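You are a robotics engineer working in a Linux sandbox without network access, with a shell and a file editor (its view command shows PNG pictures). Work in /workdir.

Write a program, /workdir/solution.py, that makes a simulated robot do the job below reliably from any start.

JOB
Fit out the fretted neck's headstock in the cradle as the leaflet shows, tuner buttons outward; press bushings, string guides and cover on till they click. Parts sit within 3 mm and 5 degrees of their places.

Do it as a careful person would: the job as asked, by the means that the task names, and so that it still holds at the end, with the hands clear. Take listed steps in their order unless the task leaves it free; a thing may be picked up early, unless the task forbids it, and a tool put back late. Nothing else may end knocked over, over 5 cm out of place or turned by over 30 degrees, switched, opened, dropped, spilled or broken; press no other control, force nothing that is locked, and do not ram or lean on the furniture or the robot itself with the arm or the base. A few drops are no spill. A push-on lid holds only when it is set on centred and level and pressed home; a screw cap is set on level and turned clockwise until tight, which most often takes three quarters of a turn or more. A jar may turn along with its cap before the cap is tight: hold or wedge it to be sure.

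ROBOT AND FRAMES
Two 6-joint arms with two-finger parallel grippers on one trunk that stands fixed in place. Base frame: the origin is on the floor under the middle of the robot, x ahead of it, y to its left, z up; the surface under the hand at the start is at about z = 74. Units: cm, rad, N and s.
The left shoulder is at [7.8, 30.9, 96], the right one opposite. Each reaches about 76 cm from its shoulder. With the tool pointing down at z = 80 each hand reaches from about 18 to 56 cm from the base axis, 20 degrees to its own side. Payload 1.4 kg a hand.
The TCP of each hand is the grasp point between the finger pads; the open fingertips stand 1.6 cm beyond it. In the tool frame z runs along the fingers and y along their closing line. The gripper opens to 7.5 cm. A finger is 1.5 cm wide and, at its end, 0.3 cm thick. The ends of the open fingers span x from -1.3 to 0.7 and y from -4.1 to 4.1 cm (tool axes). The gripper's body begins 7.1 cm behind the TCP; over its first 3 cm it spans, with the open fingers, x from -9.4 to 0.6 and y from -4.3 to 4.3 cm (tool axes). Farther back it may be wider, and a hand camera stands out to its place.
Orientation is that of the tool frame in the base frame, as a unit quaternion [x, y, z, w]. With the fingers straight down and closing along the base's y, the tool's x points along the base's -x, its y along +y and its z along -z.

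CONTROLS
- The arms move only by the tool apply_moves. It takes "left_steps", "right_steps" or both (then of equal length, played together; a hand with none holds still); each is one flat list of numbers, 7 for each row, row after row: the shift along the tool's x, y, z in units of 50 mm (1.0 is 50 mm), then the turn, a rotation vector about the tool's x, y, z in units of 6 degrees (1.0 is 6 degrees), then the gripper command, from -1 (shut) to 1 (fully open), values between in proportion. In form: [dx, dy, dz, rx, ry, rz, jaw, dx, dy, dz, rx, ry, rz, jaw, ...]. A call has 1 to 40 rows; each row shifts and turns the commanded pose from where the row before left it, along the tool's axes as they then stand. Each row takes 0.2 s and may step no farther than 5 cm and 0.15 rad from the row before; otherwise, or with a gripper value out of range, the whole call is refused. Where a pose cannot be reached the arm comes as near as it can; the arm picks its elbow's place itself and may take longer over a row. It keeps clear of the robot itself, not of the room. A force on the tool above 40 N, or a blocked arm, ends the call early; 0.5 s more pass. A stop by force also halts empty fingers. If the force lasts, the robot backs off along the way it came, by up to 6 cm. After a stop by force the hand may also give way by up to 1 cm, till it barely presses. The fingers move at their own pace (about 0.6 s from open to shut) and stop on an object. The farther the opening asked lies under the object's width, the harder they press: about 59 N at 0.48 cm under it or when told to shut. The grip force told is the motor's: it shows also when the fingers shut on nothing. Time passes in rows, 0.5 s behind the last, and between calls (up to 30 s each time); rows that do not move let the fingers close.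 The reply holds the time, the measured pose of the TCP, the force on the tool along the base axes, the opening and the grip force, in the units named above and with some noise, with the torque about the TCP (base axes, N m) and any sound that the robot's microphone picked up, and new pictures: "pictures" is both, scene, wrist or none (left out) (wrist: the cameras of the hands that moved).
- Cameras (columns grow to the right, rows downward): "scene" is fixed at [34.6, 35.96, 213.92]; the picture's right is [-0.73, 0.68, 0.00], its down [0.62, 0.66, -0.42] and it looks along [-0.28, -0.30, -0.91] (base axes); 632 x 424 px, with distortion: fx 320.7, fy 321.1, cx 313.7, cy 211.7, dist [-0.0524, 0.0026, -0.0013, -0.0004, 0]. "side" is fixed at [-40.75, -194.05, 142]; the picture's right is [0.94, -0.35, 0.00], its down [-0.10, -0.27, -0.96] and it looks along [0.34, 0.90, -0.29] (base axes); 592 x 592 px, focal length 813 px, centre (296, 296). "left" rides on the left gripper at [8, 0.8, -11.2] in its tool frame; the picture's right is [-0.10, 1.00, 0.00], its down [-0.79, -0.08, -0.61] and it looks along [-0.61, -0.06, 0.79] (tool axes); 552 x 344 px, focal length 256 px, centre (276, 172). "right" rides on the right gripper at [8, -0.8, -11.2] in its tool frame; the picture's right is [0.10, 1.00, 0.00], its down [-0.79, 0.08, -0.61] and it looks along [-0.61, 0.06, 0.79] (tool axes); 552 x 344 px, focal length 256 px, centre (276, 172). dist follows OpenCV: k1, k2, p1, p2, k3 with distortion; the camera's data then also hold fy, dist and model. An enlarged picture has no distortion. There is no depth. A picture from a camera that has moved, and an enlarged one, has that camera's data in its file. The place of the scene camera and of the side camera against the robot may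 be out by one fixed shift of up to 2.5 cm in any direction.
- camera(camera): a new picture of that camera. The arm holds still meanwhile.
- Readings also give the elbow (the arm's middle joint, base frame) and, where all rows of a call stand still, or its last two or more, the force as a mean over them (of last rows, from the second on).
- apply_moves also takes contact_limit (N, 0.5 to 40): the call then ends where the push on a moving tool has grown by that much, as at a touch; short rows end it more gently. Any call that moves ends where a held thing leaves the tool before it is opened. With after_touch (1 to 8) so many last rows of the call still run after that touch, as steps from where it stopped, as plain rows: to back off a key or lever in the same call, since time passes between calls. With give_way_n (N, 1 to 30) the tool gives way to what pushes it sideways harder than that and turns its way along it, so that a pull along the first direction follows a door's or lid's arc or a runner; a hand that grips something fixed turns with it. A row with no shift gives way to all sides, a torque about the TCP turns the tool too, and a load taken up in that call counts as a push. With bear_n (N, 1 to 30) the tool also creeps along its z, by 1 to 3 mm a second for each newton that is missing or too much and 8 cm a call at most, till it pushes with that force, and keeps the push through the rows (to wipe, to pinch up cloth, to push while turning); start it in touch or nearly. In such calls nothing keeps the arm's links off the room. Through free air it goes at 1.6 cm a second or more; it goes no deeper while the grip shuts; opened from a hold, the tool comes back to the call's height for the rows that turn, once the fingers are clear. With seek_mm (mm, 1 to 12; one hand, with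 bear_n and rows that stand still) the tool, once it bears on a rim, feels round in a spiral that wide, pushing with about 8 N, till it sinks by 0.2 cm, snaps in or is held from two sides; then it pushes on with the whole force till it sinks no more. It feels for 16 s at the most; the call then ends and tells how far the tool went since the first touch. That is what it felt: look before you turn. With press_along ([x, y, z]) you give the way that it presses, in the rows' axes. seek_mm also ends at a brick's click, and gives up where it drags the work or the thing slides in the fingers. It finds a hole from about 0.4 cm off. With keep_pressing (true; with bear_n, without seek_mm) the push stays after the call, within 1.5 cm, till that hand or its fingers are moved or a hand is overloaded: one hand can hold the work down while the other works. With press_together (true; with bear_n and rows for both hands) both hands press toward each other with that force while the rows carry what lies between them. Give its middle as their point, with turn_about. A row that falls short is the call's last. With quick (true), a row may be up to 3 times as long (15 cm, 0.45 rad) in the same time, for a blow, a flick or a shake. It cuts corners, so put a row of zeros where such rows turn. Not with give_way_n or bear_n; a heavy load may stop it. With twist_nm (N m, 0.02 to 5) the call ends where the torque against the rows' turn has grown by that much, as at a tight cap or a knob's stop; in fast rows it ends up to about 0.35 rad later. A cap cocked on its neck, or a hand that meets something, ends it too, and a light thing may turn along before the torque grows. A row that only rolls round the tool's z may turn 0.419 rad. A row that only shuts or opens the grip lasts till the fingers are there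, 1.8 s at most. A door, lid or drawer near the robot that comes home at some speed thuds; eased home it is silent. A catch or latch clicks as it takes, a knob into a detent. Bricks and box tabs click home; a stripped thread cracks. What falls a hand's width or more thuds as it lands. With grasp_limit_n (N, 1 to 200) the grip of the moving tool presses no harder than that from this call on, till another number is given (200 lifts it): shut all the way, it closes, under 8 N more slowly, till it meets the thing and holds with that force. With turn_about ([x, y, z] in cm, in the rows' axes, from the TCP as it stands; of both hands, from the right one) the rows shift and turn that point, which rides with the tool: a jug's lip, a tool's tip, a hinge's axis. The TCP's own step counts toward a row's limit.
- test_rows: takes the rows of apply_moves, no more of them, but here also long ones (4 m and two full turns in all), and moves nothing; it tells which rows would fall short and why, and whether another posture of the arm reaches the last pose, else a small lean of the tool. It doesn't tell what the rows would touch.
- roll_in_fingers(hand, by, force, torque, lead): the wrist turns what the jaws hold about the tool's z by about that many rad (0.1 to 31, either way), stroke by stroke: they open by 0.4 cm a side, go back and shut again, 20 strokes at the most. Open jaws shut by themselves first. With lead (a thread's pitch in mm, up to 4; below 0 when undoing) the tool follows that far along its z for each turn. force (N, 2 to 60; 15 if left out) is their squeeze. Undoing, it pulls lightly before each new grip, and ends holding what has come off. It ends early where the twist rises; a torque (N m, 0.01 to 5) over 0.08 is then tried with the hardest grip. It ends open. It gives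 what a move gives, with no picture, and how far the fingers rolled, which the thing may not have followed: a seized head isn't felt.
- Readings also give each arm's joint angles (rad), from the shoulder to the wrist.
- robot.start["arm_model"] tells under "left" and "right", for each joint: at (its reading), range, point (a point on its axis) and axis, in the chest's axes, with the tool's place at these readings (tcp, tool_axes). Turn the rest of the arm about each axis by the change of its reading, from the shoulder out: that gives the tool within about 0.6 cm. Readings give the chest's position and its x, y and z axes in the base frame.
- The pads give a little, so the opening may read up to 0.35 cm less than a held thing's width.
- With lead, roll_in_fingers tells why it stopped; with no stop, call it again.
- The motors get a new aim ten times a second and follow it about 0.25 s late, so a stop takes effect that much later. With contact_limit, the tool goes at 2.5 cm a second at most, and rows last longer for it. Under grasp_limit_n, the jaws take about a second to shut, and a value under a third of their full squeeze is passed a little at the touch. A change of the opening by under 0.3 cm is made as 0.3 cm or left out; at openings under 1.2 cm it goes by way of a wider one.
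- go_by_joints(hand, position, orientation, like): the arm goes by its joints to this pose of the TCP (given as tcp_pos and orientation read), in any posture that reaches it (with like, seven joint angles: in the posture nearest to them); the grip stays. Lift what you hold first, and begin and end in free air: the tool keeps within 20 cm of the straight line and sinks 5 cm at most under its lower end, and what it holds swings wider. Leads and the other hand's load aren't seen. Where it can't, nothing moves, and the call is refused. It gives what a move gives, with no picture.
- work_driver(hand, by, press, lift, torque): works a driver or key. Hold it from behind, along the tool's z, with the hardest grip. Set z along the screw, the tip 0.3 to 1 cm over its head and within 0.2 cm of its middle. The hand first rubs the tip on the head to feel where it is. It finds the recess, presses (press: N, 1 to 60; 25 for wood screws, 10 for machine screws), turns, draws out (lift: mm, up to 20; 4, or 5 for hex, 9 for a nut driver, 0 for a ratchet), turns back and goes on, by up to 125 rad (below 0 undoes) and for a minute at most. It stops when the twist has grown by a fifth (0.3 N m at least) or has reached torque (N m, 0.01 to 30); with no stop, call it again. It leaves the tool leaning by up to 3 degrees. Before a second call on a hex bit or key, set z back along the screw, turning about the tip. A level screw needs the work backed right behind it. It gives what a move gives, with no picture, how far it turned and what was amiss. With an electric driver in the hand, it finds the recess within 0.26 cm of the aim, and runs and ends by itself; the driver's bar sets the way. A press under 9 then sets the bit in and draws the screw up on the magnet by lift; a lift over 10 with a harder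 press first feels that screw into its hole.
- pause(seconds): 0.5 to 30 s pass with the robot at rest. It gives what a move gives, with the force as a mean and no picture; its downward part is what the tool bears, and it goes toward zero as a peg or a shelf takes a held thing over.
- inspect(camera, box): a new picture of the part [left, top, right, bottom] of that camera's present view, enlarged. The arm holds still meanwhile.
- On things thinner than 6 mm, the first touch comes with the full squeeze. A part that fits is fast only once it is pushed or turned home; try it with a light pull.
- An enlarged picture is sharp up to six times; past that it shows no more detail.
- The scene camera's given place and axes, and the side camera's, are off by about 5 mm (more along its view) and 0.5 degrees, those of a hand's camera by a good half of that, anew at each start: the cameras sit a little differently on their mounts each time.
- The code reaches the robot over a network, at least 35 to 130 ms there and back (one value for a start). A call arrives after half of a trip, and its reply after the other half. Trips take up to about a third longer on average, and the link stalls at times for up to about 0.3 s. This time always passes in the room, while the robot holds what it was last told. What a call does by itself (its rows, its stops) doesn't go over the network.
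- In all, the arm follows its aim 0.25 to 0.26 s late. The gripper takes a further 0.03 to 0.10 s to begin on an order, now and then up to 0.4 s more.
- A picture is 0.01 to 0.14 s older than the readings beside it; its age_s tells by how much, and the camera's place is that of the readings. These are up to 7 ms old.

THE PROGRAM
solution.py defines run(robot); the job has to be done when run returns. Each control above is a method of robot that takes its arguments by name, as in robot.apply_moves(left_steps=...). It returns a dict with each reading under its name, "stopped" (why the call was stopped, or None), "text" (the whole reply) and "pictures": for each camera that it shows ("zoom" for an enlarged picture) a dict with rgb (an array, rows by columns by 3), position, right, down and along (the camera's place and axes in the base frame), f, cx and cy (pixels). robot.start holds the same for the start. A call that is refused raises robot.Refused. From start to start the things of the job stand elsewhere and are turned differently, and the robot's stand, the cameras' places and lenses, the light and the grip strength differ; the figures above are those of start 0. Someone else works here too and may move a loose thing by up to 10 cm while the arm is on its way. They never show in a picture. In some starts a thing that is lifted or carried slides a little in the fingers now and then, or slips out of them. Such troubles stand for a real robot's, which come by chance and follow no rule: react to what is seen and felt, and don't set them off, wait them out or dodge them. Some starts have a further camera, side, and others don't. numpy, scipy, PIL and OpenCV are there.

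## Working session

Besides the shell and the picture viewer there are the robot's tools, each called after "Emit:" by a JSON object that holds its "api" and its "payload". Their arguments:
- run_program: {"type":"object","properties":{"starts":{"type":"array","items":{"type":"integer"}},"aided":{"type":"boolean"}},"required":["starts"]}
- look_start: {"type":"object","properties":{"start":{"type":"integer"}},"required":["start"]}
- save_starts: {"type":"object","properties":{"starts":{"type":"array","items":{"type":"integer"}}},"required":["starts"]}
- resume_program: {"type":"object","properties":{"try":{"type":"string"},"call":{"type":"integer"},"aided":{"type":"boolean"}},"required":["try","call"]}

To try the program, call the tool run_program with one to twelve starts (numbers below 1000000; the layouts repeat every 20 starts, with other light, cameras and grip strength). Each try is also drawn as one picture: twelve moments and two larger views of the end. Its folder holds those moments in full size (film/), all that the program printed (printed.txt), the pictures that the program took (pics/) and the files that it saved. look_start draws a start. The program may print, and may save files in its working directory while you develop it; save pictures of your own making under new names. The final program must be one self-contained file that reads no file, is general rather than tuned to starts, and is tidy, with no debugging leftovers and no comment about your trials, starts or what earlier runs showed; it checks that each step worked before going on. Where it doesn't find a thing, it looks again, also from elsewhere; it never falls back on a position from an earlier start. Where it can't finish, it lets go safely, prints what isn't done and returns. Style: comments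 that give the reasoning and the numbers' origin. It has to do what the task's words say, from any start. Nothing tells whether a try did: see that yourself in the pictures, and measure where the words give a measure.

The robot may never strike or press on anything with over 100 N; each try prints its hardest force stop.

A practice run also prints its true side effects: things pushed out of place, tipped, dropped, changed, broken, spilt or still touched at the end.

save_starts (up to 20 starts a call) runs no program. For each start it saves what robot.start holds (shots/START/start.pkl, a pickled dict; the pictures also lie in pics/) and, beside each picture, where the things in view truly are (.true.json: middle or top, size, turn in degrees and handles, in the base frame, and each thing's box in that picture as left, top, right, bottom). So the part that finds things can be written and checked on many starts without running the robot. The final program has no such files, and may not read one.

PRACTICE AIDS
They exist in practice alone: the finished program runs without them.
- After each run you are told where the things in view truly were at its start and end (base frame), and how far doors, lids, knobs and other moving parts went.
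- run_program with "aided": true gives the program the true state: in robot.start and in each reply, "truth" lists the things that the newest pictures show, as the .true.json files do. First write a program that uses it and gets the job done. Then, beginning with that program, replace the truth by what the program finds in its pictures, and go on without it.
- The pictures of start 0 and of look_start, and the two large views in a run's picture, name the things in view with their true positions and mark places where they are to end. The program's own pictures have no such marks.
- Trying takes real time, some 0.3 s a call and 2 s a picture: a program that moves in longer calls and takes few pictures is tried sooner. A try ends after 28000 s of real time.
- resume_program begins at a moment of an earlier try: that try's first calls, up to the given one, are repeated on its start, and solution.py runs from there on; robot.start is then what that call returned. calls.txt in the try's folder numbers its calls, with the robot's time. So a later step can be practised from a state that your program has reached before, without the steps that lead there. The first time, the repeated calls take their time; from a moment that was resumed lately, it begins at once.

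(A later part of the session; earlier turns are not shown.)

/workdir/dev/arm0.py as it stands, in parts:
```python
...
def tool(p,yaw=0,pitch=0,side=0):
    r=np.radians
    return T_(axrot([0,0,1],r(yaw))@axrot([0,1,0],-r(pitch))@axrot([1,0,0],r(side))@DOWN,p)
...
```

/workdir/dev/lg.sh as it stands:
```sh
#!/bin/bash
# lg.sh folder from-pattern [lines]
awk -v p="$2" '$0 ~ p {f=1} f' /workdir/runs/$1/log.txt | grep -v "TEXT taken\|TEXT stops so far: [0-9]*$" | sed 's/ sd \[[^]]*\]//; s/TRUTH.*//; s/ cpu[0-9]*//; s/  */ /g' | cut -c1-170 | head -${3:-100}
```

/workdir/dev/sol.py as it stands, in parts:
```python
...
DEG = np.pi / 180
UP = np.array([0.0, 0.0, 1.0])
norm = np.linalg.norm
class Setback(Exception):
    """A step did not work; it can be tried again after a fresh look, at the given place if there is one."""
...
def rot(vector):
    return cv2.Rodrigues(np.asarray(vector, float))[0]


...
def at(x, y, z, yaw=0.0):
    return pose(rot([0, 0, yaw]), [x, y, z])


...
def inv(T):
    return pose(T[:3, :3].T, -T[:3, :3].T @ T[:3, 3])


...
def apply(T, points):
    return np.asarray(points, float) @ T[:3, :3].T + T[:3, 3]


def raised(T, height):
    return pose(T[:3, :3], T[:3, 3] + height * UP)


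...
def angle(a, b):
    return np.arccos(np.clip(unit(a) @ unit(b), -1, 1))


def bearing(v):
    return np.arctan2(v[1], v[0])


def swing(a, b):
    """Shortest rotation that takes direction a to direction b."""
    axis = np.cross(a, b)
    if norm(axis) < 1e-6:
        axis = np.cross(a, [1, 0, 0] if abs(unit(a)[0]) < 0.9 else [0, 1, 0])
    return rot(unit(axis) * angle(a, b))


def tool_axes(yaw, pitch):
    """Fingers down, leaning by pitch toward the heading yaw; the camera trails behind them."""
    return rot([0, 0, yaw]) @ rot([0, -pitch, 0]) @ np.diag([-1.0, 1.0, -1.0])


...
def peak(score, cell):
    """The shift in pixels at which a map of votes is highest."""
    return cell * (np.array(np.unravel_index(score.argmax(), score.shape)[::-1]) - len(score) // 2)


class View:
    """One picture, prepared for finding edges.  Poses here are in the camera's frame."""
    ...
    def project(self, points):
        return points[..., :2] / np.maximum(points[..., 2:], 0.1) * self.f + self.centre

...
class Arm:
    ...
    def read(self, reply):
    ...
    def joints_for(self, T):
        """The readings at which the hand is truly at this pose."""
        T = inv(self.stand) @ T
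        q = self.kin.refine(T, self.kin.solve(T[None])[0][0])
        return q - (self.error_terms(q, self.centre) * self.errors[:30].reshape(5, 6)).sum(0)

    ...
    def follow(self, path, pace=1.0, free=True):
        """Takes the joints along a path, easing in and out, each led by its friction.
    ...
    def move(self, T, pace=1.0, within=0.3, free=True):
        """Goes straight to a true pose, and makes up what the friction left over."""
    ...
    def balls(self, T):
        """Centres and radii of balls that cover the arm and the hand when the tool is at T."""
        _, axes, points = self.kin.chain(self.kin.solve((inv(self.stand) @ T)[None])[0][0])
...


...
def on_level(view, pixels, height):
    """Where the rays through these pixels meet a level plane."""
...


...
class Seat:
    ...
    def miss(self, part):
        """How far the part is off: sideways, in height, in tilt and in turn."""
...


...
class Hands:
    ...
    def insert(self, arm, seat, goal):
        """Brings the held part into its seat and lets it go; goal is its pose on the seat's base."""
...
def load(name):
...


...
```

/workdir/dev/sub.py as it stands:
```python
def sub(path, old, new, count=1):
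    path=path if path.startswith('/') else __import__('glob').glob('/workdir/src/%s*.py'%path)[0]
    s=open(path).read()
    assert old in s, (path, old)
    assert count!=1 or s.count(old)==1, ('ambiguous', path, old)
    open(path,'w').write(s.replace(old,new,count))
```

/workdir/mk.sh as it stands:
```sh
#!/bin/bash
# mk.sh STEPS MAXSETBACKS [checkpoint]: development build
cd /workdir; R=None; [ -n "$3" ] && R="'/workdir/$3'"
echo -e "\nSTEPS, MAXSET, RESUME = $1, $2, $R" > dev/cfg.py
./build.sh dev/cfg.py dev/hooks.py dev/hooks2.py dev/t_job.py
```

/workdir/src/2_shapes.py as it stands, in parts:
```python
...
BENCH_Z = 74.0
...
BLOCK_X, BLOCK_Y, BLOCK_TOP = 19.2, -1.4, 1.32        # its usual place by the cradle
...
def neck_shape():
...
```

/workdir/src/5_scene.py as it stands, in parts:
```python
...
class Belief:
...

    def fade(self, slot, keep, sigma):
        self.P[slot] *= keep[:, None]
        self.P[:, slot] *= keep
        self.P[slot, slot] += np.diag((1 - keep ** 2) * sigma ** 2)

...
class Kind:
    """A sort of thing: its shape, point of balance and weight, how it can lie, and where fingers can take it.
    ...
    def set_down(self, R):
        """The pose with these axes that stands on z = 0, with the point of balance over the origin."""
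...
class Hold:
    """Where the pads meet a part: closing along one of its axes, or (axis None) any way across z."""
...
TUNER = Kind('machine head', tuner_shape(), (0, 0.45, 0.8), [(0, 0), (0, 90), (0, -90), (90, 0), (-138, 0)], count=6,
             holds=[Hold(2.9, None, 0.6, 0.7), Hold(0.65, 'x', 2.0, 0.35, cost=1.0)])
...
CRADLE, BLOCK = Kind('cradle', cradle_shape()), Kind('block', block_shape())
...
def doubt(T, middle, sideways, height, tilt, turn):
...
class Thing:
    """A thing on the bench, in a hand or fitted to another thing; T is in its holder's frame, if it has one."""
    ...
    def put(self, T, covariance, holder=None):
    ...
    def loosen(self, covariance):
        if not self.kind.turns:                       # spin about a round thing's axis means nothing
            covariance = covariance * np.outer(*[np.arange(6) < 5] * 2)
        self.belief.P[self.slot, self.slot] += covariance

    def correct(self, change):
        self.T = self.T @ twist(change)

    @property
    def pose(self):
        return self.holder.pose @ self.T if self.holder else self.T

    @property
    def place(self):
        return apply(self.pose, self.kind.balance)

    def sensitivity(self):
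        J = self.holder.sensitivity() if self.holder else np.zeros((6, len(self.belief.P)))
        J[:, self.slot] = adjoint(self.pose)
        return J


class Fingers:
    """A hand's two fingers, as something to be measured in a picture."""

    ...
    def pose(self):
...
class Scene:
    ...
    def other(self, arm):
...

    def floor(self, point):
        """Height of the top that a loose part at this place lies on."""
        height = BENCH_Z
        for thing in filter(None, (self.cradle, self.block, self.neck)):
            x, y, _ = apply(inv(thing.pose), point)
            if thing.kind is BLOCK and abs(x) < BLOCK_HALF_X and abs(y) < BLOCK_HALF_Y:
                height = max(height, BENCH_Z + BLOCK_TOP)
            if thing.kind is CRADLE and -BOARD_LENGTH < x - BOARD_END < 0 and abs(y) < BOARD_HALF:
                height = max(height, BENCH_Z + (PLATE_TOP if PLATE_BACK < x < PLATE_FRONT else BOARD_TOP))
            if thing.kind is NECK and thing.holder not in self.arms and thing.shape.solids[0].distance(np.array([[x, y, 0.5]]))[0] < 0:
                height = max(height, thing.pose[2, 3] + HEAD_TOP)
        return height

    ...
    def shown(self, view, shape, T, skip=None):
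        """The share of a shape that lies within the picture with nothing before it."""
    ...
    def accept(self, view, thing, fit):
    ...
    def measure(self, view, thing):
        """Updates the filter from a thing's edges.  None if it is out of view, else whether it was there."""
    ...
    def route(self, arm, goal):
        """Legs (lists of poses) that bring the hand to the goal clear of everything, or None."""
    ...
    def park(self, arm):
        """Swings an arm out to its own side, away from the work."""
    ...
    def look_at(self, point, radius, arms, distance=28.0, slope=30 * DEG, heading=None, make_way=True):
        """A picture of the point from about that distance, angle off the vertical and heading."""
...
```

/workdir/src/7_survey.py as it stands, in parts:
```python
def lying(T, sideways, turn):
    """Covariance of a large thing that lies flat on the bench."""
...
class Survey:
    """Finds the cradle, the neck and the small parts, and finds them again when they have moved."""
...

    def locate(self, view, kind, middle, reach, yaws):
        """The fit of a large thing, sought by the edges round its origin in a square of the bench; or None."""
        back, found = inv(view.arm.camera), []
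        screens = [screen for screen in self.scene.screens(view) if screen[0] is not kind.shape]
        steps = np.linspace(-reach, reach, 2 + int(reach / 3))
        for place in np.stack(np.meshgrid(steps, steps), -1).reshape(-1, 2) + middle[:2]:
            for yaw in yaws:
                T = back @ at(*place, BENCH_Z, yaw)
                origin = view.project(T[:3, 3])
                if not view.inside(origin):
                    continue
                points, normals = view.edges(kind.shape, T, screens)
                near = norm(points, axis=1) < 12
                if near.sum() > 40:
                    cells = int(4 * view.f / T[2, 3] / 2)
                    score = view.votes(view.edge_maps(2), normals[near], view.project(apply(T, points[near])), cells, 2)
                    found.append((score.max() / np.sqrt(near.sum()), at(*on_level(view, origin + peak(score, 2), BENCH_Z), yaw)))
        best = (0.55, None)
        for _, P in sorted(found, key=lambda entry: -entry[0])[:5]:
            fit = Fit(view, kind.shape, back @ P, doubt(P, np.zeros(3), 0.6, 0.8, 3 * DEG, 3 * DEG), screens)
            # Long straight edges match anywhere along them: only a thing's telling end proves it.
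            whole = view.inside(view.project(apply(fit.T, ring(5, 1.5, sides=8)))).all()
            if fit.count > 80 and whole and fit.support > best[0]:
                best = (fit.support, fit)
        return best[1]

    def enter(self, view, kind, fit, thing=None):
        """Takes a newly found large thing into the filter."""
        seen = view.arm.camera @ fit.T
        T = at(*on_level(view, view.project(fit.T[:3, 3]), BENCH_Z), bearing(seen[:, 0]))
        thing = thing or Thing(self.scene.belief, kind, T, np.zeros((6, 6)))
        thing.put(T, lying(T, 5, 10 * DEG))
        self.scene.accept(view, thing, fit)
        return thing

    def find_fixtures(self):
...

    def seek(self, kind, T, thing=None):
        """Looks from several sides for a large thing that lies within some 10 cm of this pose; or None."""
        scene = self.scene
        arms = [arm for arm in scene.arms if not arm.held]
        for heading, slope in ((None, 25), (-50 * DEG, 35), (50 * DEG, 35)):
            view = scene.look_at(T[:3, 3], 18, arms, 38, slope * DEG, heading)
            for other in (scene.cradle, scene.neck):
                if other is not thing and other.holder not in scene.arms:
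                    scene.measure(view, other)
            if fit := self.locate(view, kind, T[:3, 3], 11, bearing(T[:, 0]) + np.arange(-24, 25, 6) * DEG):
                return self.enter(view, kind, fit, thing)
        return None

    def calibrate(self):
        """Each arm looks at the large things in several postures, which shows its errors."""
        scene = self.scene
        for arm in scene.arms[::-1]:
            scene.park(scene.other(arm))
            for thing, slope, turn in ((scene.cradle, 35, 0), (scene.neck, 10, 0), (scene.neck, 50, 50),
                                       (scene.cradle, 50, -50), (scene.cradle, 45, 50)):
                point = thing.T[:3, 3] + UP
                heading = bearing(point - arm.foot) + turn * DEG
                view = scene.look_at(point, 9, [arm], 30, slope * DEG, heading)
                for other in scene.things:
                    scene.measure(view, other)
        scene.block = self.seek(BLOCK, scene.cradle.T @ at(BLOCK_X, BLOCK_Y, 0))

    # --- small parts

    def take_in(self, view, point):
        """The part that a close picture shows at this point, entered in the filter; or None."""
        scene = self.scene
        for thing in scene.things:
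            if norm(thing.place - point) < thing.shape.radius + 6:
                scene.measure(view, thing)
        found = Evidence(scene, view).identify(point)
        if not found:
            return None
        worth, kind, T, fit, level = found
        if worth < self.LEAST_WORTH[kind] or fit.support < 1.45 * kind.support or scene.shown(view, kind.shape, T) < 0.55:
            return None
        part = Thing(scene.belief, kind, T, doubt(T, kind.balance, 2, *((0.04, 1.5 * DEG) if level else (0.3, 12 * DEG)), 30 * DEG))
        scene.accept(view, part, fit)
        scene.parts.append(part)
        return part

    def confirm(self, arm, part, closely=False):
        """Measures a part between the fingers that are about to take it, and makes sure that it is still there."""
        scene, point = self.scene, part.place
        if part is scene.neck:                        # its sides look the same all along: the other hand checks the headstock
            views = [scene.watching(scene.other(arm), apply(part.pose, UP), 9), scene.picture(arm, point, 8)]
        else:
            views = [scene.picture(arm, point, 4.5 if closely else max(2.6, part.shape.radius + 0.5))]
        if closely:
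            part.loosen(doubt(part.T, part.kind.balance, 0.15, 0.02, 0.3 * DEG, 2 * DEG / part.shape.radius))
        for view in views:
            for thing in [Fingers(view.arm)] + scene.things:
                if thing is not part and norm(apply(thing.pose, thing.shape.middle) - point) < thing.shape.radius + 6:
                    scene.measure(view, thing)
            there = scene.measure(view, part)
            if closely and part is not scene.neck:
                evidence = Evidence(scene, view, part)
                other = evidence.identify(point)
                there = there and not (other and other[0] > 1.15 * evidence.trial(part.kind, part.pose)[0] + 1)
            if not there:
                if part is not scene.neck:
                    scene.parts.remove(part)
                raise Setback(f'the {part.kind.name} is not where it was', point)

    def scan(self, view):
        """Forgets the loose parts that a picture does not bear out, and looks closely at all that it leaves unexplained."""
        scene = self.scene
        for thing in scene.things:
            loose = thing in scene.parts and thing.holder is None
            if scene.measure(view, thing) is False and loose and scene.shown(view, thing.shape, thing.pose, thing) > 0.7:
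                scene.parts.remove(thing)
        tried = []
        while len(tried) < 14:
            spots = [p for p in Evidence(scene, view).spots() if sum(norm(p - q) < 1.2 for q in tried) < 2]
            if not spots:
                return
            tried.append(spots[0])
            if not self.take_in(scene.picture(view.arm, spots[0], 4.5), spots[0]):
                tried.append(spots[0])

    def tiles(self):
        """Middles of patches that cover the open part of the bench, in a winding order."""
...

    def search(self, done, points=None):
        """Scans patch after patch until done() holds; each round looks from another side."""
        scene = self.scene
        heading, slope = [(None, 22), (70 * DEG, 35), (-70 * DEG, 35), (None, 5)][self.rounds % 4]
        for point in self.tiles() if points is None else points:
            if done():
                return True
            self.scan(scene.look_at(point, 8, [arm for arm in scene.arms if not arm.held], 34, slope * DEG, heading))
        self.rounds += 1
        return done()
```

View /workdir/v/b.png

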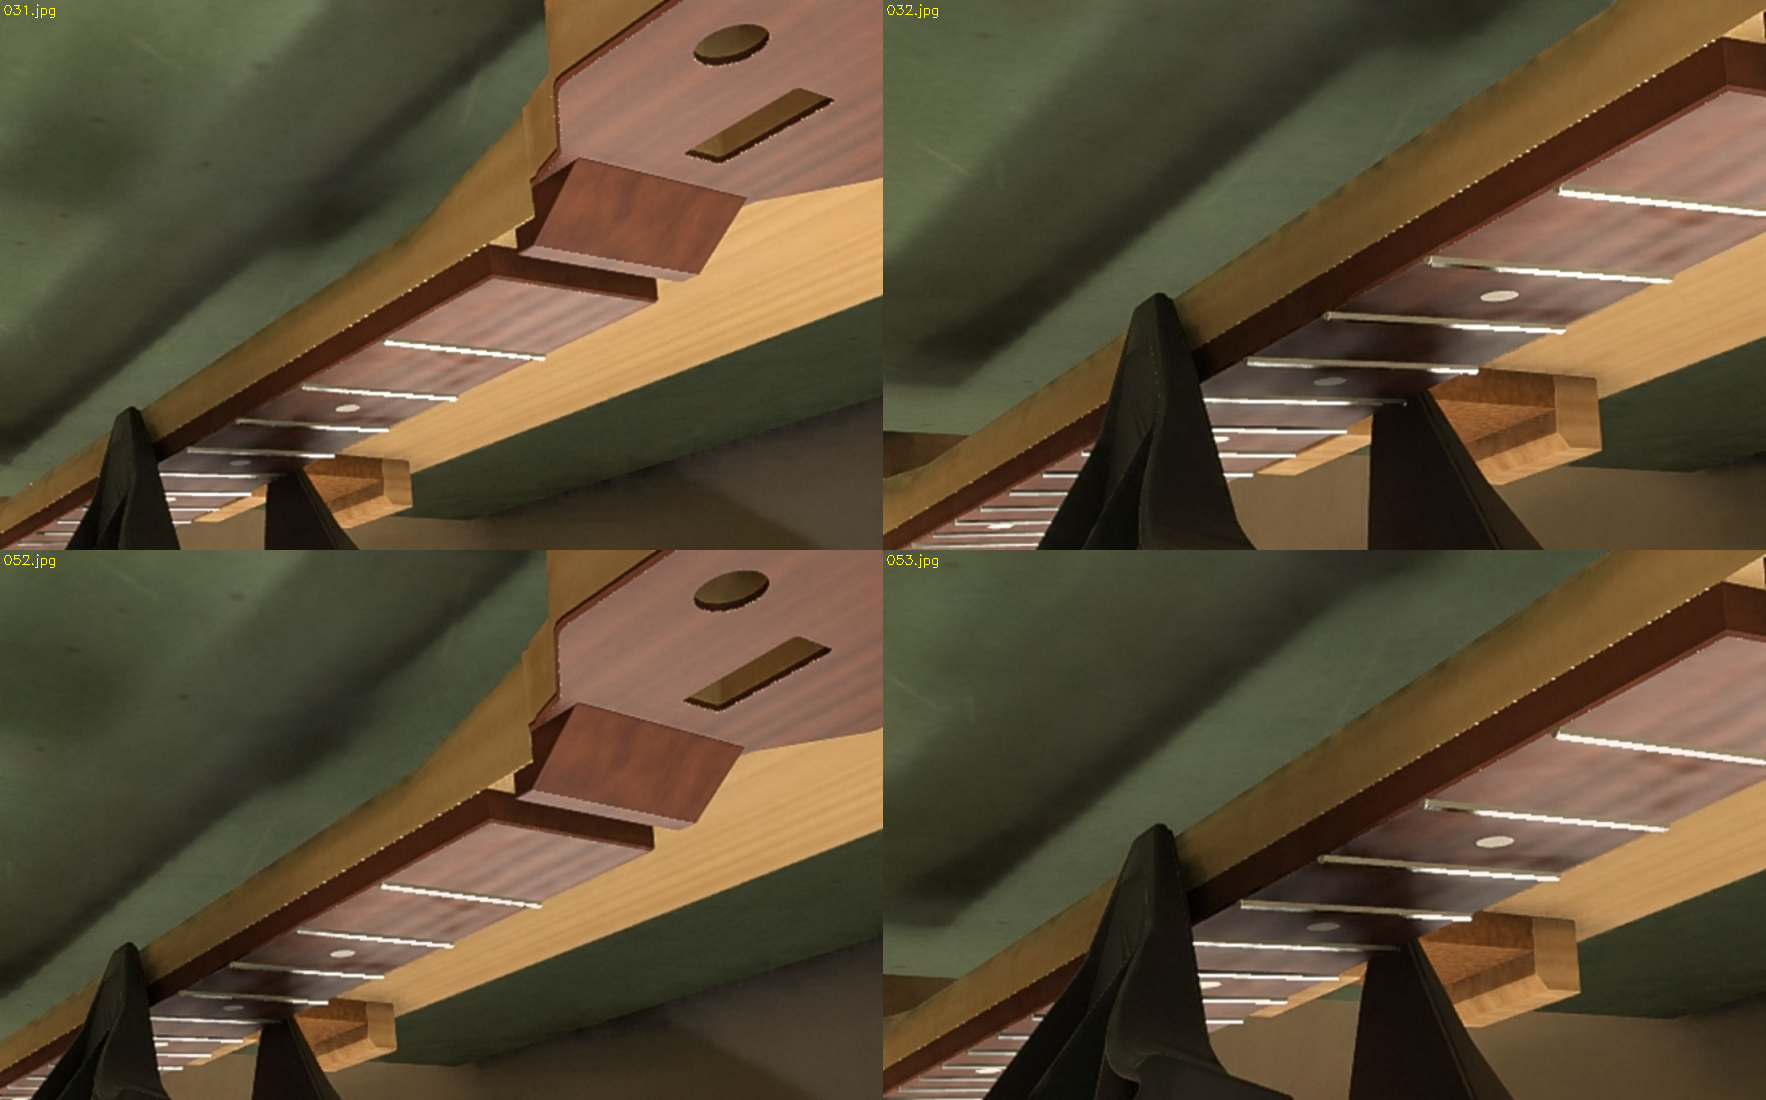

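```bash
cd /workdir/dev && cat > /tmp/e2.py <<'E'
from sub import sub
# --- holds
sub('5','''    """Where the pads meet a part: closing along one of its axes, or (axis None) any way across z."""

    def __init__(self, height, axis, width, depth, cost=0.0, along=0.0, roll=0.0):
        self.point, self.width = np.array([along, 0, height]), width
        self.axis = None if axis is None else rot([roll, 0, 0])[:, 'xyz'.index(axis)]
        self.depth, self.cost = depth, cost           # depth: how far the fingertips reach below the point
        self.roll = roll                              # the pads are turned by this about the part's x axis
''','''    """Where the pads meet a part: closing along one of its axes, or (axis None) any way across z.

    depth: how far the fingertips reach below the point.  roll: for a part that is rounded about
    its x axis, the angle about that axis at which it is taken."""

    def __init__(self, height, axis, width, depth, cost=0.0, along=0.0, roll=None):
        self.point, self.width, self.depth, self.cost = np.array([along, 0, height]), width, depth, cost
        self.axis = None if axis is None else rot([roll or 0, 0, 0])[:, 'xyz'.index(axis)]
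        self.rounded = roll is not None
''')
sub('5','''NECK = Kind('neck', neck_shape(), (-26.3, 0, 1.4), weight=4.0, holds=[Hold(1.7, 'y', 4.75, 1.1, along=-26.3)])
''','''# A hand that leans outward on the neck's round back reaches farther, and keeps its wrist off the sill.
NECK = Kind('neck', neck_shape(), (-26.3, 0, 1.4), weight=4.0,
            holds=[Hold(2.0, 'y', 4.8, 0.95, along=-26.3, roll=-15 * DEG), Hold(2.0, 'y', 4.75, 1.35, cost=4.5, along=-26.3, roll=0)])
''')
sub('8','''    R, point = rot(hold.roll * P[:3, 0]) @ tool_axes(yaw, pitch), apply(P, hold.point)
''','''    R, point = tool_axes(yaw, pitch), apply(P, hold.point)
    if hold.rounded:
        axis = P[:3, :3] @ hold.axis
        R = swing(axis * [1, 1, 0], axis) @ R
''')
sub('9a','turn * (hold.roll != 0)','turn * hold.rounded')
# --- arm
sub('1','''

# ------------------------------------------------------------------------------------ poses''','''

class Halt(Setback):
    """An arm has met something."""


# ------------------------------------------------------------------------------------ poses''')
sub('4','''            self.heard += reply['text']
''','''            self.clicks += len(re.findall('heard:.*(?:snap|click)', reply['text']))
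''')
sub('4','''self.opening, self.held, self.heard, self.lost = self.OPEN, None, '', False''','''self.opening, self.held, self.clicks, self.lost = self.OPEN, None, 0, False''')
sub('4','''                raise Setback(f"the {self.side} arm {reply['stopped'] or 'fell short'}")
''','''                raise Halt(f"the {self.side} arm: {reply['stopped']}") if reply['stopped'] else Setback(f'the {self.side} arm fell short')
''')
sub('4',"raise Setback(f'something holds","raise Halt(f'something holds")
sub('1','import functools\n','import functools\nimport re\n')
# --- arm to arm
sub('5','''    def room(self, arm, T, width,''','''    def apart(self, arm, T):
        """Room to the other arm, beyond the 1.3 cm or so that the robot insists on."""
        (centres, radii), (others, other_radii) = arm.balls(T), self.other(arm).balls(self.other(arm).tool)
        return (norm(centres[:, None] - others, axis=2) - radii[:, None] - other_radii).min() - 1.3

    def room(self, arm, T, width,''')
sub('5','''            others, other_radii = self.other(arm).balls(self.other(arm).tool)
            limit = min(limit, (norm(centres[:, None] - others, axis=2) - radii[:, None] - other_radii).min() - 0.5)
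''','''            limit = min(limit, self.apart(arm, T))
''')
sub('5','''        start = arm.tool
        ends =''','''        if self.apart(arm, goal) < 1.5:
            return None
        start = arm.tool
        ends =''')
sub('5','''        legs = self.route(arm, goal)
        if legs is None and make_way and self.other(arm).held is None:
            self.park(self.other(arm))
            legs = self.route(arm, goal)
        if legs is None:
            raise Setback(f'no clear way for the {arm.side} arm')
        self.take(arm, legs)
        if norm(arm.tool[:3, 3] - goal[:3, 3]) > within:
            arm.move(goal, within=within)

    def take(self, arm, legs):
        pace = 1.0 if arm.held is None else 0.3 if arm.held is self.neck else 0.7
        for leg in legs:
            arm.follow([arm.joints_for(P) for P in leg], pace)
''','''        if not self.reach(arm, goal):
            if make_way and self.other(arm).held is None:
                self.park(self.other(arm))
            if not self.reach(arm, goal):
                raise Setback(f'no clear way for the {arm.side} arm')
        if norm(arm.tool[:3, 3] - goal[:3, 3]) > within:
            arm.move(goal, within=within)

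    def reach(self, arm, goal):
        """Goes to the goal by a clear route.  False if there is none, or if the robot would not go all the way."""
        legs = self.route(arm, goal)
        pace = 1.0 if arm.held is None else 0.3 if arm.held is self.neck else 0.7
        try:
            for leg in legs or []:
                arm.follow([arm.joints_for(P) for P in leg], pace)
        except Halt:
            raise
        except Setback:
            return False
        return legs is not None
''')
sub('5','''                if tried < 4 and self.room(arm, goal, arm.width) > 1.1:
                    tried += 1
                    if (legs := self.route(arm, goal)) is not None:
                        self.take(arm, legs)
                        return arm
''','''                # The other hand may yet go up or down by 3 cm.
                if tried < 4 and self.apart(arm, goal) > 3 and self.room(arm, goal, arm.width) > 1.1:
                    tried += 1
                    if self.reach(arm, goal):
                        return arm
''')
sub('5','''        self.cradle = self.block = self.neck = None
''','''        self.cradle = self.block = self.neck = None
        self.berth = None                             # where the neck last lay on the bench
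''')
sub('8','''        spots = np.array([at(*place, yaw * DEG)''','''        if part is self.scene.neck:
            return self.scene.berth[None, None]
        spots = np.array([at(*place, yaw * DEG)''')
sub('8','''np.array(part.kind.rests or [part.kind.set_down(np.eye(3))])[:, None]''','''np.array(part.kind.rests)[:, None]''')
E
PYTHONPATH=. python3 /tmp/e2.py; cd ..; grep -n "stopped\|STOPPED" runs/019_start*/log.txt | head; grep -h "TEXT" runs/019_start*/log.txt | sed 's/^[^T]*TEXT//' | cut -c1-200 | sed 's/[0-9.]\+/N/g' | sort | uniq -c | sort -rn | head -20
```

```text
runs/019_start15/log.txt:377:[c737 p246 cpu49] STOPPED stopped in row 4 (left hand): the arm was blocked (hand on something outside); the commanded pose is now the measured one
runs/019_start15/log.txt:378:[c737 p246 cpu49] TEXT stops so far: 1 / stopped in row 4 (left hand): the arm was blocked (hand on something outside); the commanded pose is now the measured one
runs/019_start15/log.txt:379:[c737 p246 cpu49] SETBACK the left arm stopped in row 4 (left hand): the arm was blocked (hand on something outside); the commanded pose is now the measured one
runs/019_start15/log.txt:420:[c768 p250 cpu50] STOPPED stopped in row 4 (left hand): the arm was blocked (hand on something outside); the commanded pose is now the measured one
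runs/019_start15/log.txt:421:[c768 p250 cpu50] TEXT stops so far: 2 / stopped in row 4 (left hand): the arm was blocked (hand on something outside); the commanded pose is now the measured one
runs/019_start15/log.txt:422:[c768 p250 cpu50] SETBACK the left arm stopped in row 4 (left hand): the arm was blocked (hand on something outside); the commanded pose is now the measured one
runs/019_start15/log.txt:478:[c814 p258 cpu51] STOPPED stopped in row 4 (left hand): the arm was blocked (hand on something outside); the commanded pose is now the measured one
runs/019_start15/log.txt:479:[c814 p258 cpu51] TEXT stops so far: 3 / stopped in row 4 (left hand): the arm was blocked (hand on something outside); the commanded pose is now the measured one
runs/019_start15/log.txt:480:[c814 p258 cpu51] SETBACK the left arm stopped in row 4 (left hand): the arm was blocked (hand on something outside); the commanded pose is now the measured one
runs/019_start15/log.txt:530:[c854 p266 cpu52] STOPPED stopped in row 4 (left hand): the arm was blocked (hand on something outside); the commanded pose is now the measured one
    348  stops so far: N
     46  taken
     10  stops so far: N / stopped in row N (left hand): the arm was blocked (hand on something outside); the commanded pose is now the measured one
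      6  stops so far: N / stopped in row N (right hand): the arm was blocked (hand on something outside); the commanded pose is now the measured one
      3  heard: snap
      1  right hand out of reach, approached as far as the arm can: row N (row N: the arm would meet the other arm; short by N cm and N rad)
      1  left hand out of reach, approached as far as the arm can: row N (row N: the arm would meet the other arm; short by N cm and N rad)
```

```bash
cd /workdir/dev && cat > /tmp/e3.py <<'E'
from sub import sub
sub('1','''class Halt(Setback):
    """An arm has met something."""
''','''class Halt(Exception):
    """An arm has met something, or has lost its load."""
''')
sub('5','''        try:
            for leg in legs or []:
                arm.follow([arm.joints_for(P) for P in leg], pace)
        except Halt:
            raise
        except Setback:
            return False
        return legs is not None
''','''        with contextlib.suppress(Setback):
            for leg in legs or []:
                arm.follow([arm.joints_for(P) for P in leg], pace)
            return legs is not None
        return False
''')
sub('5','''    def fade(self, slot, keep, sigma):''','''    def remove(self, member):
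        start, stop = member.slot.start, member.slot.stop
        self.P = np.delete(np.delete(self.P, member.slot, 0), member.slot, 1)
        self.members.remove(member)
        for other in self.members:
            if other.slot.start >= stop:
                other.slot = slice(other.slot.start + start - stop, other.slot.stop + start - stop)

    def fade(self, slot, keep, sigma):''')
sub('5','''    def floor(self, point):''','''    @property
    def free_arms(self):
        return [arm for arm in self.arms if not arm.held]

    def add(self, kind, T, covariance):
        self.parts.append(Thing(self.belief, kind, T, covariance))
        return self.parts[-1]

    def lose(self, thing):
        """A small part that is not where it was is forgotten; the neck will be sought near its last place."""
        thing.put(thing.pose, np.zeros((6, 6)))
        if thing is not self.neck:
            self.parts.remove(thing)
            self.belief.remove(thing)

    def floor(self, point):''')
# --- survey
sub('7','''    def locate(self, view, kind, middle, reach, yaws):''','''    def locate(self, view, kind, middle, reach, yaws, height=BENCH_Z):''')
sub('7','''T = back @ at(*place, BENCH_Z, yaw)''','''T = back @ at(*place, height, yaw)''')
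sub('7','''origin + peak(score, 2), BENCH_Z), yaw)))''','''origin + peak(score, 2), height), yaw)))''')
sub('7','''        """Takes a newly found large thing into the filter."""
        seen = view.arm.camera @ fit.T
        T = at(*on_level(view, view.project(fit.T[:3, 3]), BENCH_Z), bearing(seen[:, 0]))
        thing = thing or Thing(self.scene.belief, kind, T, np.zeros((6, 6)))
        thing.put(T, lying(T, 5, 10 * DEG))
        self.scene.accept(view, thing, fit)
        return thing
''','''        """Takes a large thing into the filter: flat on the bench, unless it is found again clearly otherwise."""
        T = view.arm.camera @ fit.T
        if thing and (T[2, 3] > BENCH_Z + 0.8 or angle(T[:3, 2], UP) > 3 * DEG):
            thing.put(T, doubt(T, np.zeros(3), 5, 3, 10 * DEG, 10 * DEG))
        else:
            T = at(*on_level(view, view.project(fit.T[:3, 3]), BENCH_Z), bearing(T[:, 0]))
            thing = thing or Thing(self.scene.belief, kind, T, np.zeros((6, 6)))
            thing.put(T, lying(T, 5, 10 * DEG))
        self.scene.accept(view, thing, fit)
        return thing
''')
old=open('/workdir/src/7_survey.py').read()
a=old.index('    def seek(self'); b=old.index('    # --- small parts')
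sub('7',old[a:b],'''    def seek(self, kind, T, thing=None):
        """Looks from several sides for a large thing that lies within some 10 cm of this pose; or None."""
        scene, yaws = self.scene, bearing(T[:, 0]) + np.arange(-24, 25, 6) * DEG
        for heading, slope in ((None, 25), (-50 * DEG, 35), (50 * DEG, 35)):
            view = scene.look_at(T[:3, 3], 18, scene.free_arms, 38, slope * DEG, heading)
            for other in (scene.cradle, scene.neck):
                if other is not thing and other.holder not in scene.arms:
                    scene.measure(view, other)
            for height in (0, 3, 6) if kind is NECK else [0]:           # on the bench, in the cradle, on the posts
                if fit := self.locate(view, kind, T[:3, 3], 11, yaws, BENCH_Z + height):
                    return self.enter(view, kind, fit, thing)
        return None

    def follow_up(self, thing):
        """Makes sure that a large loose thing is where it was, or else finds it again."""
        scene = self.scene
        view = scene.look_at(thing.pose[:3, 3], 11, scene.free_arms, 32, 25 * DEG)
        scene.measure(view, scene.cradle)
        fit = scene.fit(view, thing)
        if fit.support > 0.6 and fit.surprise < 5:
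            scene.accept(view, thing, fit)
        elif self.seek(thing.kind, thing.pose, thing):
            for turn in (-50 * DEG, 50 * DEG):
                view = scene.look_at(thing.pose[:3, 3], 11, scene.free_arms, 32, 45 * DEG, turn)
                for other in (scene.cradle, thing):
                    scene.measure(view, other)

    def calibrate(self):
        """Each arm looks at the large things in several postures, which shows its errors."""
        scene = self.scene
        for arm in scene.arms[::-1]:
            scene.park(scene.other(arm))
            for thing, slope, turn in ((scene.cradle, 35, 0), (scene.neck, 10, 0), (scene.neck, 50, 50),
                                       (scene.cradle, 50, -50), (scene.cradle, 45, 50)):
                point = thing.T[:3, 3] + UP
                with contextlib.suppress(Setback):
                    view = scene.look_at(point, 9, [arm], 30, slope * DEG, bearing(point - arm.foot) + turn * DEG)
                    for other in scene.things:
                        scene.measure(view, other)
        scene.block = self.seek(BLOCK, scene.cradle.T @ at(BLOCK_X, BLOCK_Y, 0), scene.block)

''')
sub('7','''        part = Thing(scene.belief, kind, T, doubt(''','''        part = scene.add(kind, T, doubt(''')
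sub('7','''        scene.parts.append(part)
''','')
sub('7','''                if part is not scene.neck:
                    scene.parts.remove(part)
                raise''','''                scene.lose(part)
                raise''')
sub('7','''                scene.parts.remove(thing)''','''                scene.lose(thing)''')
sub('7','''            self.scan(scene.look_at(point, 8, [arm for arm in scene.arms if not arm.held], 34, slope * DEG, heading))
''','''            with contextlib.suppress(Setback):
                self.scan(scene.look_at(point, 8, scene.free_arms, 34, slope * DEG, heading))
''')
sub('7','''    def search(self, done, points=None):''','''    def search(self, done):''')
sub('7','''self.tiles() if points is None else points:''','''self.tiles():''')
sub('7','''    def scan(self, view):''','''    def sound(self, seat, part, views):
        """Tries a part at each height in its seat, and where it was last seen.  Takes the best fit and returns its support."""
        scene, middle = self.scene, part.kind.balance
        left = inv(seat.base.pose) @ part.pose
        rests = [raised(seat.T, height) for height in np.linspace(0, seat.travel, 2 + int(seat.travel / 0.3))]
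        tries = [(T, 0.06, 1.5 * DEG, 0) for T in rests] + [(left, 0.1, 2 * DEG, 0), (left, 0.25, 10 * DEG, 0.06)]
        best = (-np.inf,)
        for T, sideways, tilt, handicap in tries:
            covariance = doubt(T, middle, sideways, 0.12, tilt, max(tilt, 3 * DEG))
            part.put(T, covariance, seat.base)
            fits = [scene.fit(view, part) for view in views]
            support = sum(fit.support * fit.count for fit in fits) / max(sum(fit.count for fit in fits), 30)
            if support - handicap > best[0]:
                best = (support - handicap, T, covariance)
        part.put(*best[1:], seat.base)
        if best[0] > part.kind.support:
            for view in views:
                scene.measure(view, part)
        return best[0]

    def scan(self, view):''')
E
PYTHONPATH=. python3 /tmp/e3.py; cd ..; cat dev/data.py | head -40; ./mk.sh 6 5; cat > /tmp/oc.py <<'E'
import sys; sys.path.insert(0,'/workdir/dev')
from data import *
np.set_printoptions(precision=2, suppress=True, linewidth=200)
def test(run, n):
    D=load(f'runs/{run}/snap/{n:03d}.pkl'); S=D['scene']; view=View(D['picture']); view.arm=D['arm']
    J=load(sorted(glob.glob(f'runs/{run}/ck/*.pkl'))[0])
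    sv=Survey(S)
    S.measure(view,S.cradle); S.measure(view,S.neck)
    out=[]
    for seat in J.seats:
        if seat.kind is NECK: continue
        if (seat.kind is TUNER)==(S.neck.holder is S.cradle): continue
        seat.base=S.cradle if seat.kind is TUNER else S.neck
        own=[p for p in S.parts if p.kind is seat.kind and norm((p.pose[:3,3]-seat.pose[:3,3])[:2])<0.4]
        if own and own[0].holder in S.arms: continue
        part=own[0] if own else S.add(seat.kind,seat.pose,np.zeros((6,6)))
        sh=S.shown(view,seat.kind.shape,seat.pose,part)
        if S.fit(view,part).count>40:
            s=sv.sound(seat,part,[view]); out.append('%s%s %.2f h%.2f'%(seat.kind.name[:3],'+' if own else '-',s,seat.miss(part)[1]))
        if not own: S.lose(part)
    print(run,n,*out,sep=' | ')
for a in sys.argv[1:]:
    run,ns=a.split(':')
    for n in ns.split(','): test(run,int(n))
E
dev/lg.sh 019_start15 "PLAN bushing" 200 | grep -n "observe\|CHECK \|let go\|SETB" | head -30
```

```text
import sys; sys.path.insert(0,'/workdir'); sys.path.insert(0,'/workdir/dev')
from sol import *
import glob, json
KN={'machine head':TUNER,'tuner bushing':BUSHING,'string guide':GUIDE,'truss rod cover':COVER,'slotted bone nut':NUT,'fretted neck':NECK,'neck cradle':CRADLE,'bushing block':BLOCK}
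def replies(folder):
    f=open(folder+'/replies.pkl','rb'); out=[]
    while True:
        try: out.append(pickle.load(f))
        except EOFError: return out
def truth_list(t): return t['things'] if isinstance(t,dict) else (t or [])
def merged(folder,s):
    T={}
    for r in replies(folder):
        for t in truth_list(r[3].get('truth')): T[(t['name'],tuple(np.round(np.array(t['centre'][:2]))))]=t
    for j in glob.glob('/workdir/shots/%d/pics/*.true.json'%(s%20)):
        for t in json.load(open(j))['things']: T.setdefault((t['name'],tuple(np.round(np.array(t['centre'][:2])))),t)
    out=[]
    for t in T.values():
        if t['name'] in KN and not any(o['name']==t['name'] and norm(np.subtract(o['centre'],t['centre']))<0.5 for o in out): out.append(t)
    return out
def tpose(t):
    k=KN[t['name']]; x,y,z=t['centre']; yaw=t['yaw']*DEG; base=74.0 if t['foot_top_z'][0]<74.7 else 75.35
    if k is TUNER: return at(x,y,base,yaw)@at(0,-1.2,0)
    if k is NECK: return at(x,y,74,yaw+np.pi)@at(24.26,0,0)
    if k is CRADLE: return at(x,y,74,yaw+np.pi)@at(24.8,0,0)
    if k is BLOCK: return at(x,y,74,yaw+np.pi)
    if t['tilt']>10: return None
    return at(x,y,base,yaw)
def union(items):
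    so=[];cr=[]
    for sh,T in items:
        so+=[Solid(apply(T,s.corners),s.finish) for s in sh.solids]
        if len(sh.creases): cr.append(apply(T,sh.corners[sh.creases]))
    return Shape(so,cr)
if __name__=='__main__':
    for folder in sys.argv[1:]:
        s=int(folder.split('start')[1]); tr=merged(folder,s)
        last=load(sorted(glob.glob(folder+'/snap/*.pkl'))[-1])['scene']
        if not any(t['name']=='neck cradle' for t in tr):
            x,y=last.cradle.T[:2,3]; tr.append(dict(name='neck cradle',centre=[42.8+5*round((x-42.8)/5),-23+5*round((y-1.8)/5),76.2],yaw=-90,tilt=0,foot_top_z=[74,78]))
built
3:[c568 p200] SETBACK the bushing is not where it was [25.382 12.24 74.823]
23:[c603 p209] observe 2 xy [-0.069 0.055] h 3.532 tilt 0.7 turn 0.0 
25:[c606 p211] observe 2 xy [-0.066 0.055] h 2.516 tilt 0.7 turn 0.0 
27:[c615 p213] observe 1 xy [ 0.094 -0.083] h 2.427 tilt 0.5 turn 0.0 
29:[c619 p215] observe 2 xy [-0.051 -0.012] h 1.901 tilt 0.5 turn 0.0 
31:[c623 p217] observe 1 xy [-0.039 -0.007] h 1.082 tilt 0.9 turn 0.0 
32:[c623 p217] let go
35:[c627 p219] observe 1 xy [-0.15 0.244] h 0.692 tilt 0.9 turn 0.0 
36:[c627 p219] SETBACK the bushing is not in its seat [44.556 10.337 79.204]
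53:[c666 p226] observe 1 xy [-0.194 -0.09 ] h 3.463 tilt 0.2 turn 0.0 
55:[c669 p228] observe 1 xy [0.162 0.04 ] h 2.518 tilt 0.2 turn 0.0 
57:[c679 p230] observe 1 xy [ 0.058 -0.124] h 2.555 tilt 0.7 turn 0.0 
59:[c689 p232] observe 1 xy [ 0.165 -0.13 ] h 2.613 tilt 0.5 turn 0.0 
61:[c693 p234] observe 1 xy [-0.049 0.004] h 1.924 tilt 0.6 turn 0.0 
63:[c697 p236] observe 1 xy [0.009 0.019] h 0.953 tilt 0.3 turn 0.0 
64:[c697 p236] let go
67:[c701 p238] observe 2 xy [0.035 0.011] h 0.116 tilt 1.2 turn 0.0 
68:[c701 p238] CHECK bushing not yet
73:[c706 p240] observe 2 xy [0.03 0.013] h 0.114 tilt 1.3 turn 0.0 
75:[c712 p242] observe 1 xy [0.028 0.017] h 0.115 tilt 1.5 turn 0.0 
77:[c722 p244] observe 1 xy [0.025 0.019] h 0.115 tilt 1.7 turn 0.0 
79:[c725 p246] observe 1 xy [0.023 0.021] h 0.115 tilt 1.8 turn 0.0 
89:[c737 p246] SETBACK the left arm stopped in row 4 (left hand): the arm was blocked (hand on something outside); the commanded pose is now the measured one
97:[c753 p248] observe 1 xy [0.02 0.024] h 0.115 tilt 1.8 turn 0.0 
99:[c759 p250] observe 1 xy [0.016 0.025] h 0.114 tilt 1.7 turn 0.0 
108:[c768 p250] SETBACK the left arm stopped in row 4 (left hand): the arm was blocked (hand on something outside); the commanded pose is now the measured one
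116:[c783 p252] observe 1 xy [0.013 0.031] h 0.115 tilt 1.8 turn 0.0 
118:[c789 p254] observe 1 xy [0.011 0.034] h 0.115 tilt 1.8 turn 0.0 
120:[c799 p256] observe 1 xy [0.009 0.037] h 0.114 tilt 1.8 turn 0.0 
122:[c802 p258] observe 1 xy [0.008 0.04 ] h 0.114 tilt 1.8 turn 0.0 
```

```bash
cd /workdir; python3 /tmp/oc.py 019_start15:208,209,218,219,237,238,239,240,248,150,151,160,161,120,121 019_start5:204,211,212,221,222,223,224,100,101,130,131,169,170 019_start7:220,221,222,223,110,111,140,141 2>&1 | cut -c1-200
```

```text
019_start15 | 208 | bus- 0.25 h0.00
019_start15 | 209 | bus- 0.21 h0.00
019_start15 | 218 | bus+ 0.65 h0.09
019_start15 | 219 | bus- 0.20 h0.30 | bus- 0.22 h2.09 | bus+ 0.75 h0.13
019_start15 | 237 | bus- 0.19 h1.19 | bus+ 0.63 h0.56 | bus+ 0.57 h0.37 | str- 0.15 h0.78 | str- 0.15 h0.78
019_start15 | 238 | bus- 0.29 h0.00 | bus- 0.24 h0.00 | bus+ 0.76 h0.10 | bus+ 0.73 h0.12 | str- 0.27 h1.02 | str- 0.12 h0.00
019_start15 | 239 | bus- 0.33 h1.19 | bus+ 0.65 h0.32 | bus+ 0.59 h0.62 | str- 0.19 h0.78
019_start15 | 240 | bus- 0.21 h0.00 | bus+ 0.76 h0.10 | bus+ 0.80 h0.12 | str- 0.23 h1.02 | str- 0.14 h0.00
019_start15 | 248 | bus- 0.13 h1.79 | bus+ 0.76 h0.03 | bus+ 0.77 h0.11 | str- 0.21 h0.78 | str- 0.15 h0.00
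019_start15 | 150
019_start15 | 151
019_start15 | 160 | mac+ 0.65 h0.01 | mac+ 0.81 h0.02
019_start15 | 161 | mac+ 0.62 h0.04 | mac+ 0.77 h0.08
019_start15 | 120 | mac- 0.09 h0.18 | mac- 0.21 h0.00 | mac+ 0.78 h0.02 | mac+ 0.81 h0.02
019_start15 | 121 | mac- 0.19 h0.18 | mac- 0.22 h0.18 | mac+ 0.74 h-0.03
019_start5 | 204
019_start5 | 211 | bus- 0.23 h0.00 | bus- 0.21 h1.19
019_start5 | 212 | bus- 0.25 h0.00
019_start5 | 221 | bus- 0.23 h-0.00 | str- 0.19 h0.00
019_start5 | 222 | bus- 0.31 h0.00 | bus+ 0.64 h0.23
019_start5 | 223 | bus- 0.21 h0.00 | bus+ 0.65 h0.14 | str- 0.19 h0.00
019_start5 | 224 | bus- 0.30 h0.00 | bus+ 0.69 h0.12
019_start5 | 100 | mac- 0.24 h-0.00 | mac+ 0.64 h0.06 | mac+ 0.66 h0.16
019_start5 | 101 | mac- 0.10 h0.36 | mac- 0.18 h0.36 | mac+ 0.58 h0.03 | mac- 0.16 h0.00 | mac+ 0.63 h0.01 | mac+ 0.64 h-0.00
019_start5 | 130 | mac- 0.21 h0.18 | mac+ 0.68 h0.02 | mac+ 0.60 h-0.01 | mac+ 0.69 h-0.00
019_start5 | 131 | mac- 0.26 h0.00 | mac+ 0.75 h-0.04 | mac+ 0.79 h-0.01
019_start5 | 169 | mac+ 0.80 h0.04 | mac+ 0.75 h0.01 | mac+ 0.84 h-0.04
019_start5 | 170 | mac+ 0.57 h0.00 | mac+ 0.61 h-0.01 | mac+ 0.62 h0.00 | mac+ 0.64 h0.00
019_start7 | 220 | bus+ 0.63 h0.08
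019_start7 | 221 | bus+ 0.62 h0.09
019_start7 | 222 | bus+ 0.65 h0.18
019_start7 | 223 | bus+ 0.64 h-0.00
019_start7 | 110 | mac- 0.20 h0.18 | mac+ 0.81 h0.02 | mac+ 0.76 h-0.01
019_start7 | 111 | mac- 0.50 h0.21 | mac- 0.28 h0.00 | mac+ 0.78 h0.00
019_start7 | 140 | mac+ 0.63 h0.03 | mac+ 0.78 h0.08 | mac+ 0.74 h0.02 | mac+ 0.70 h-0.02 | mac+ 0.86 h-0.02
019_start7 | 141 | mac+ 0.73 h-0.03
```

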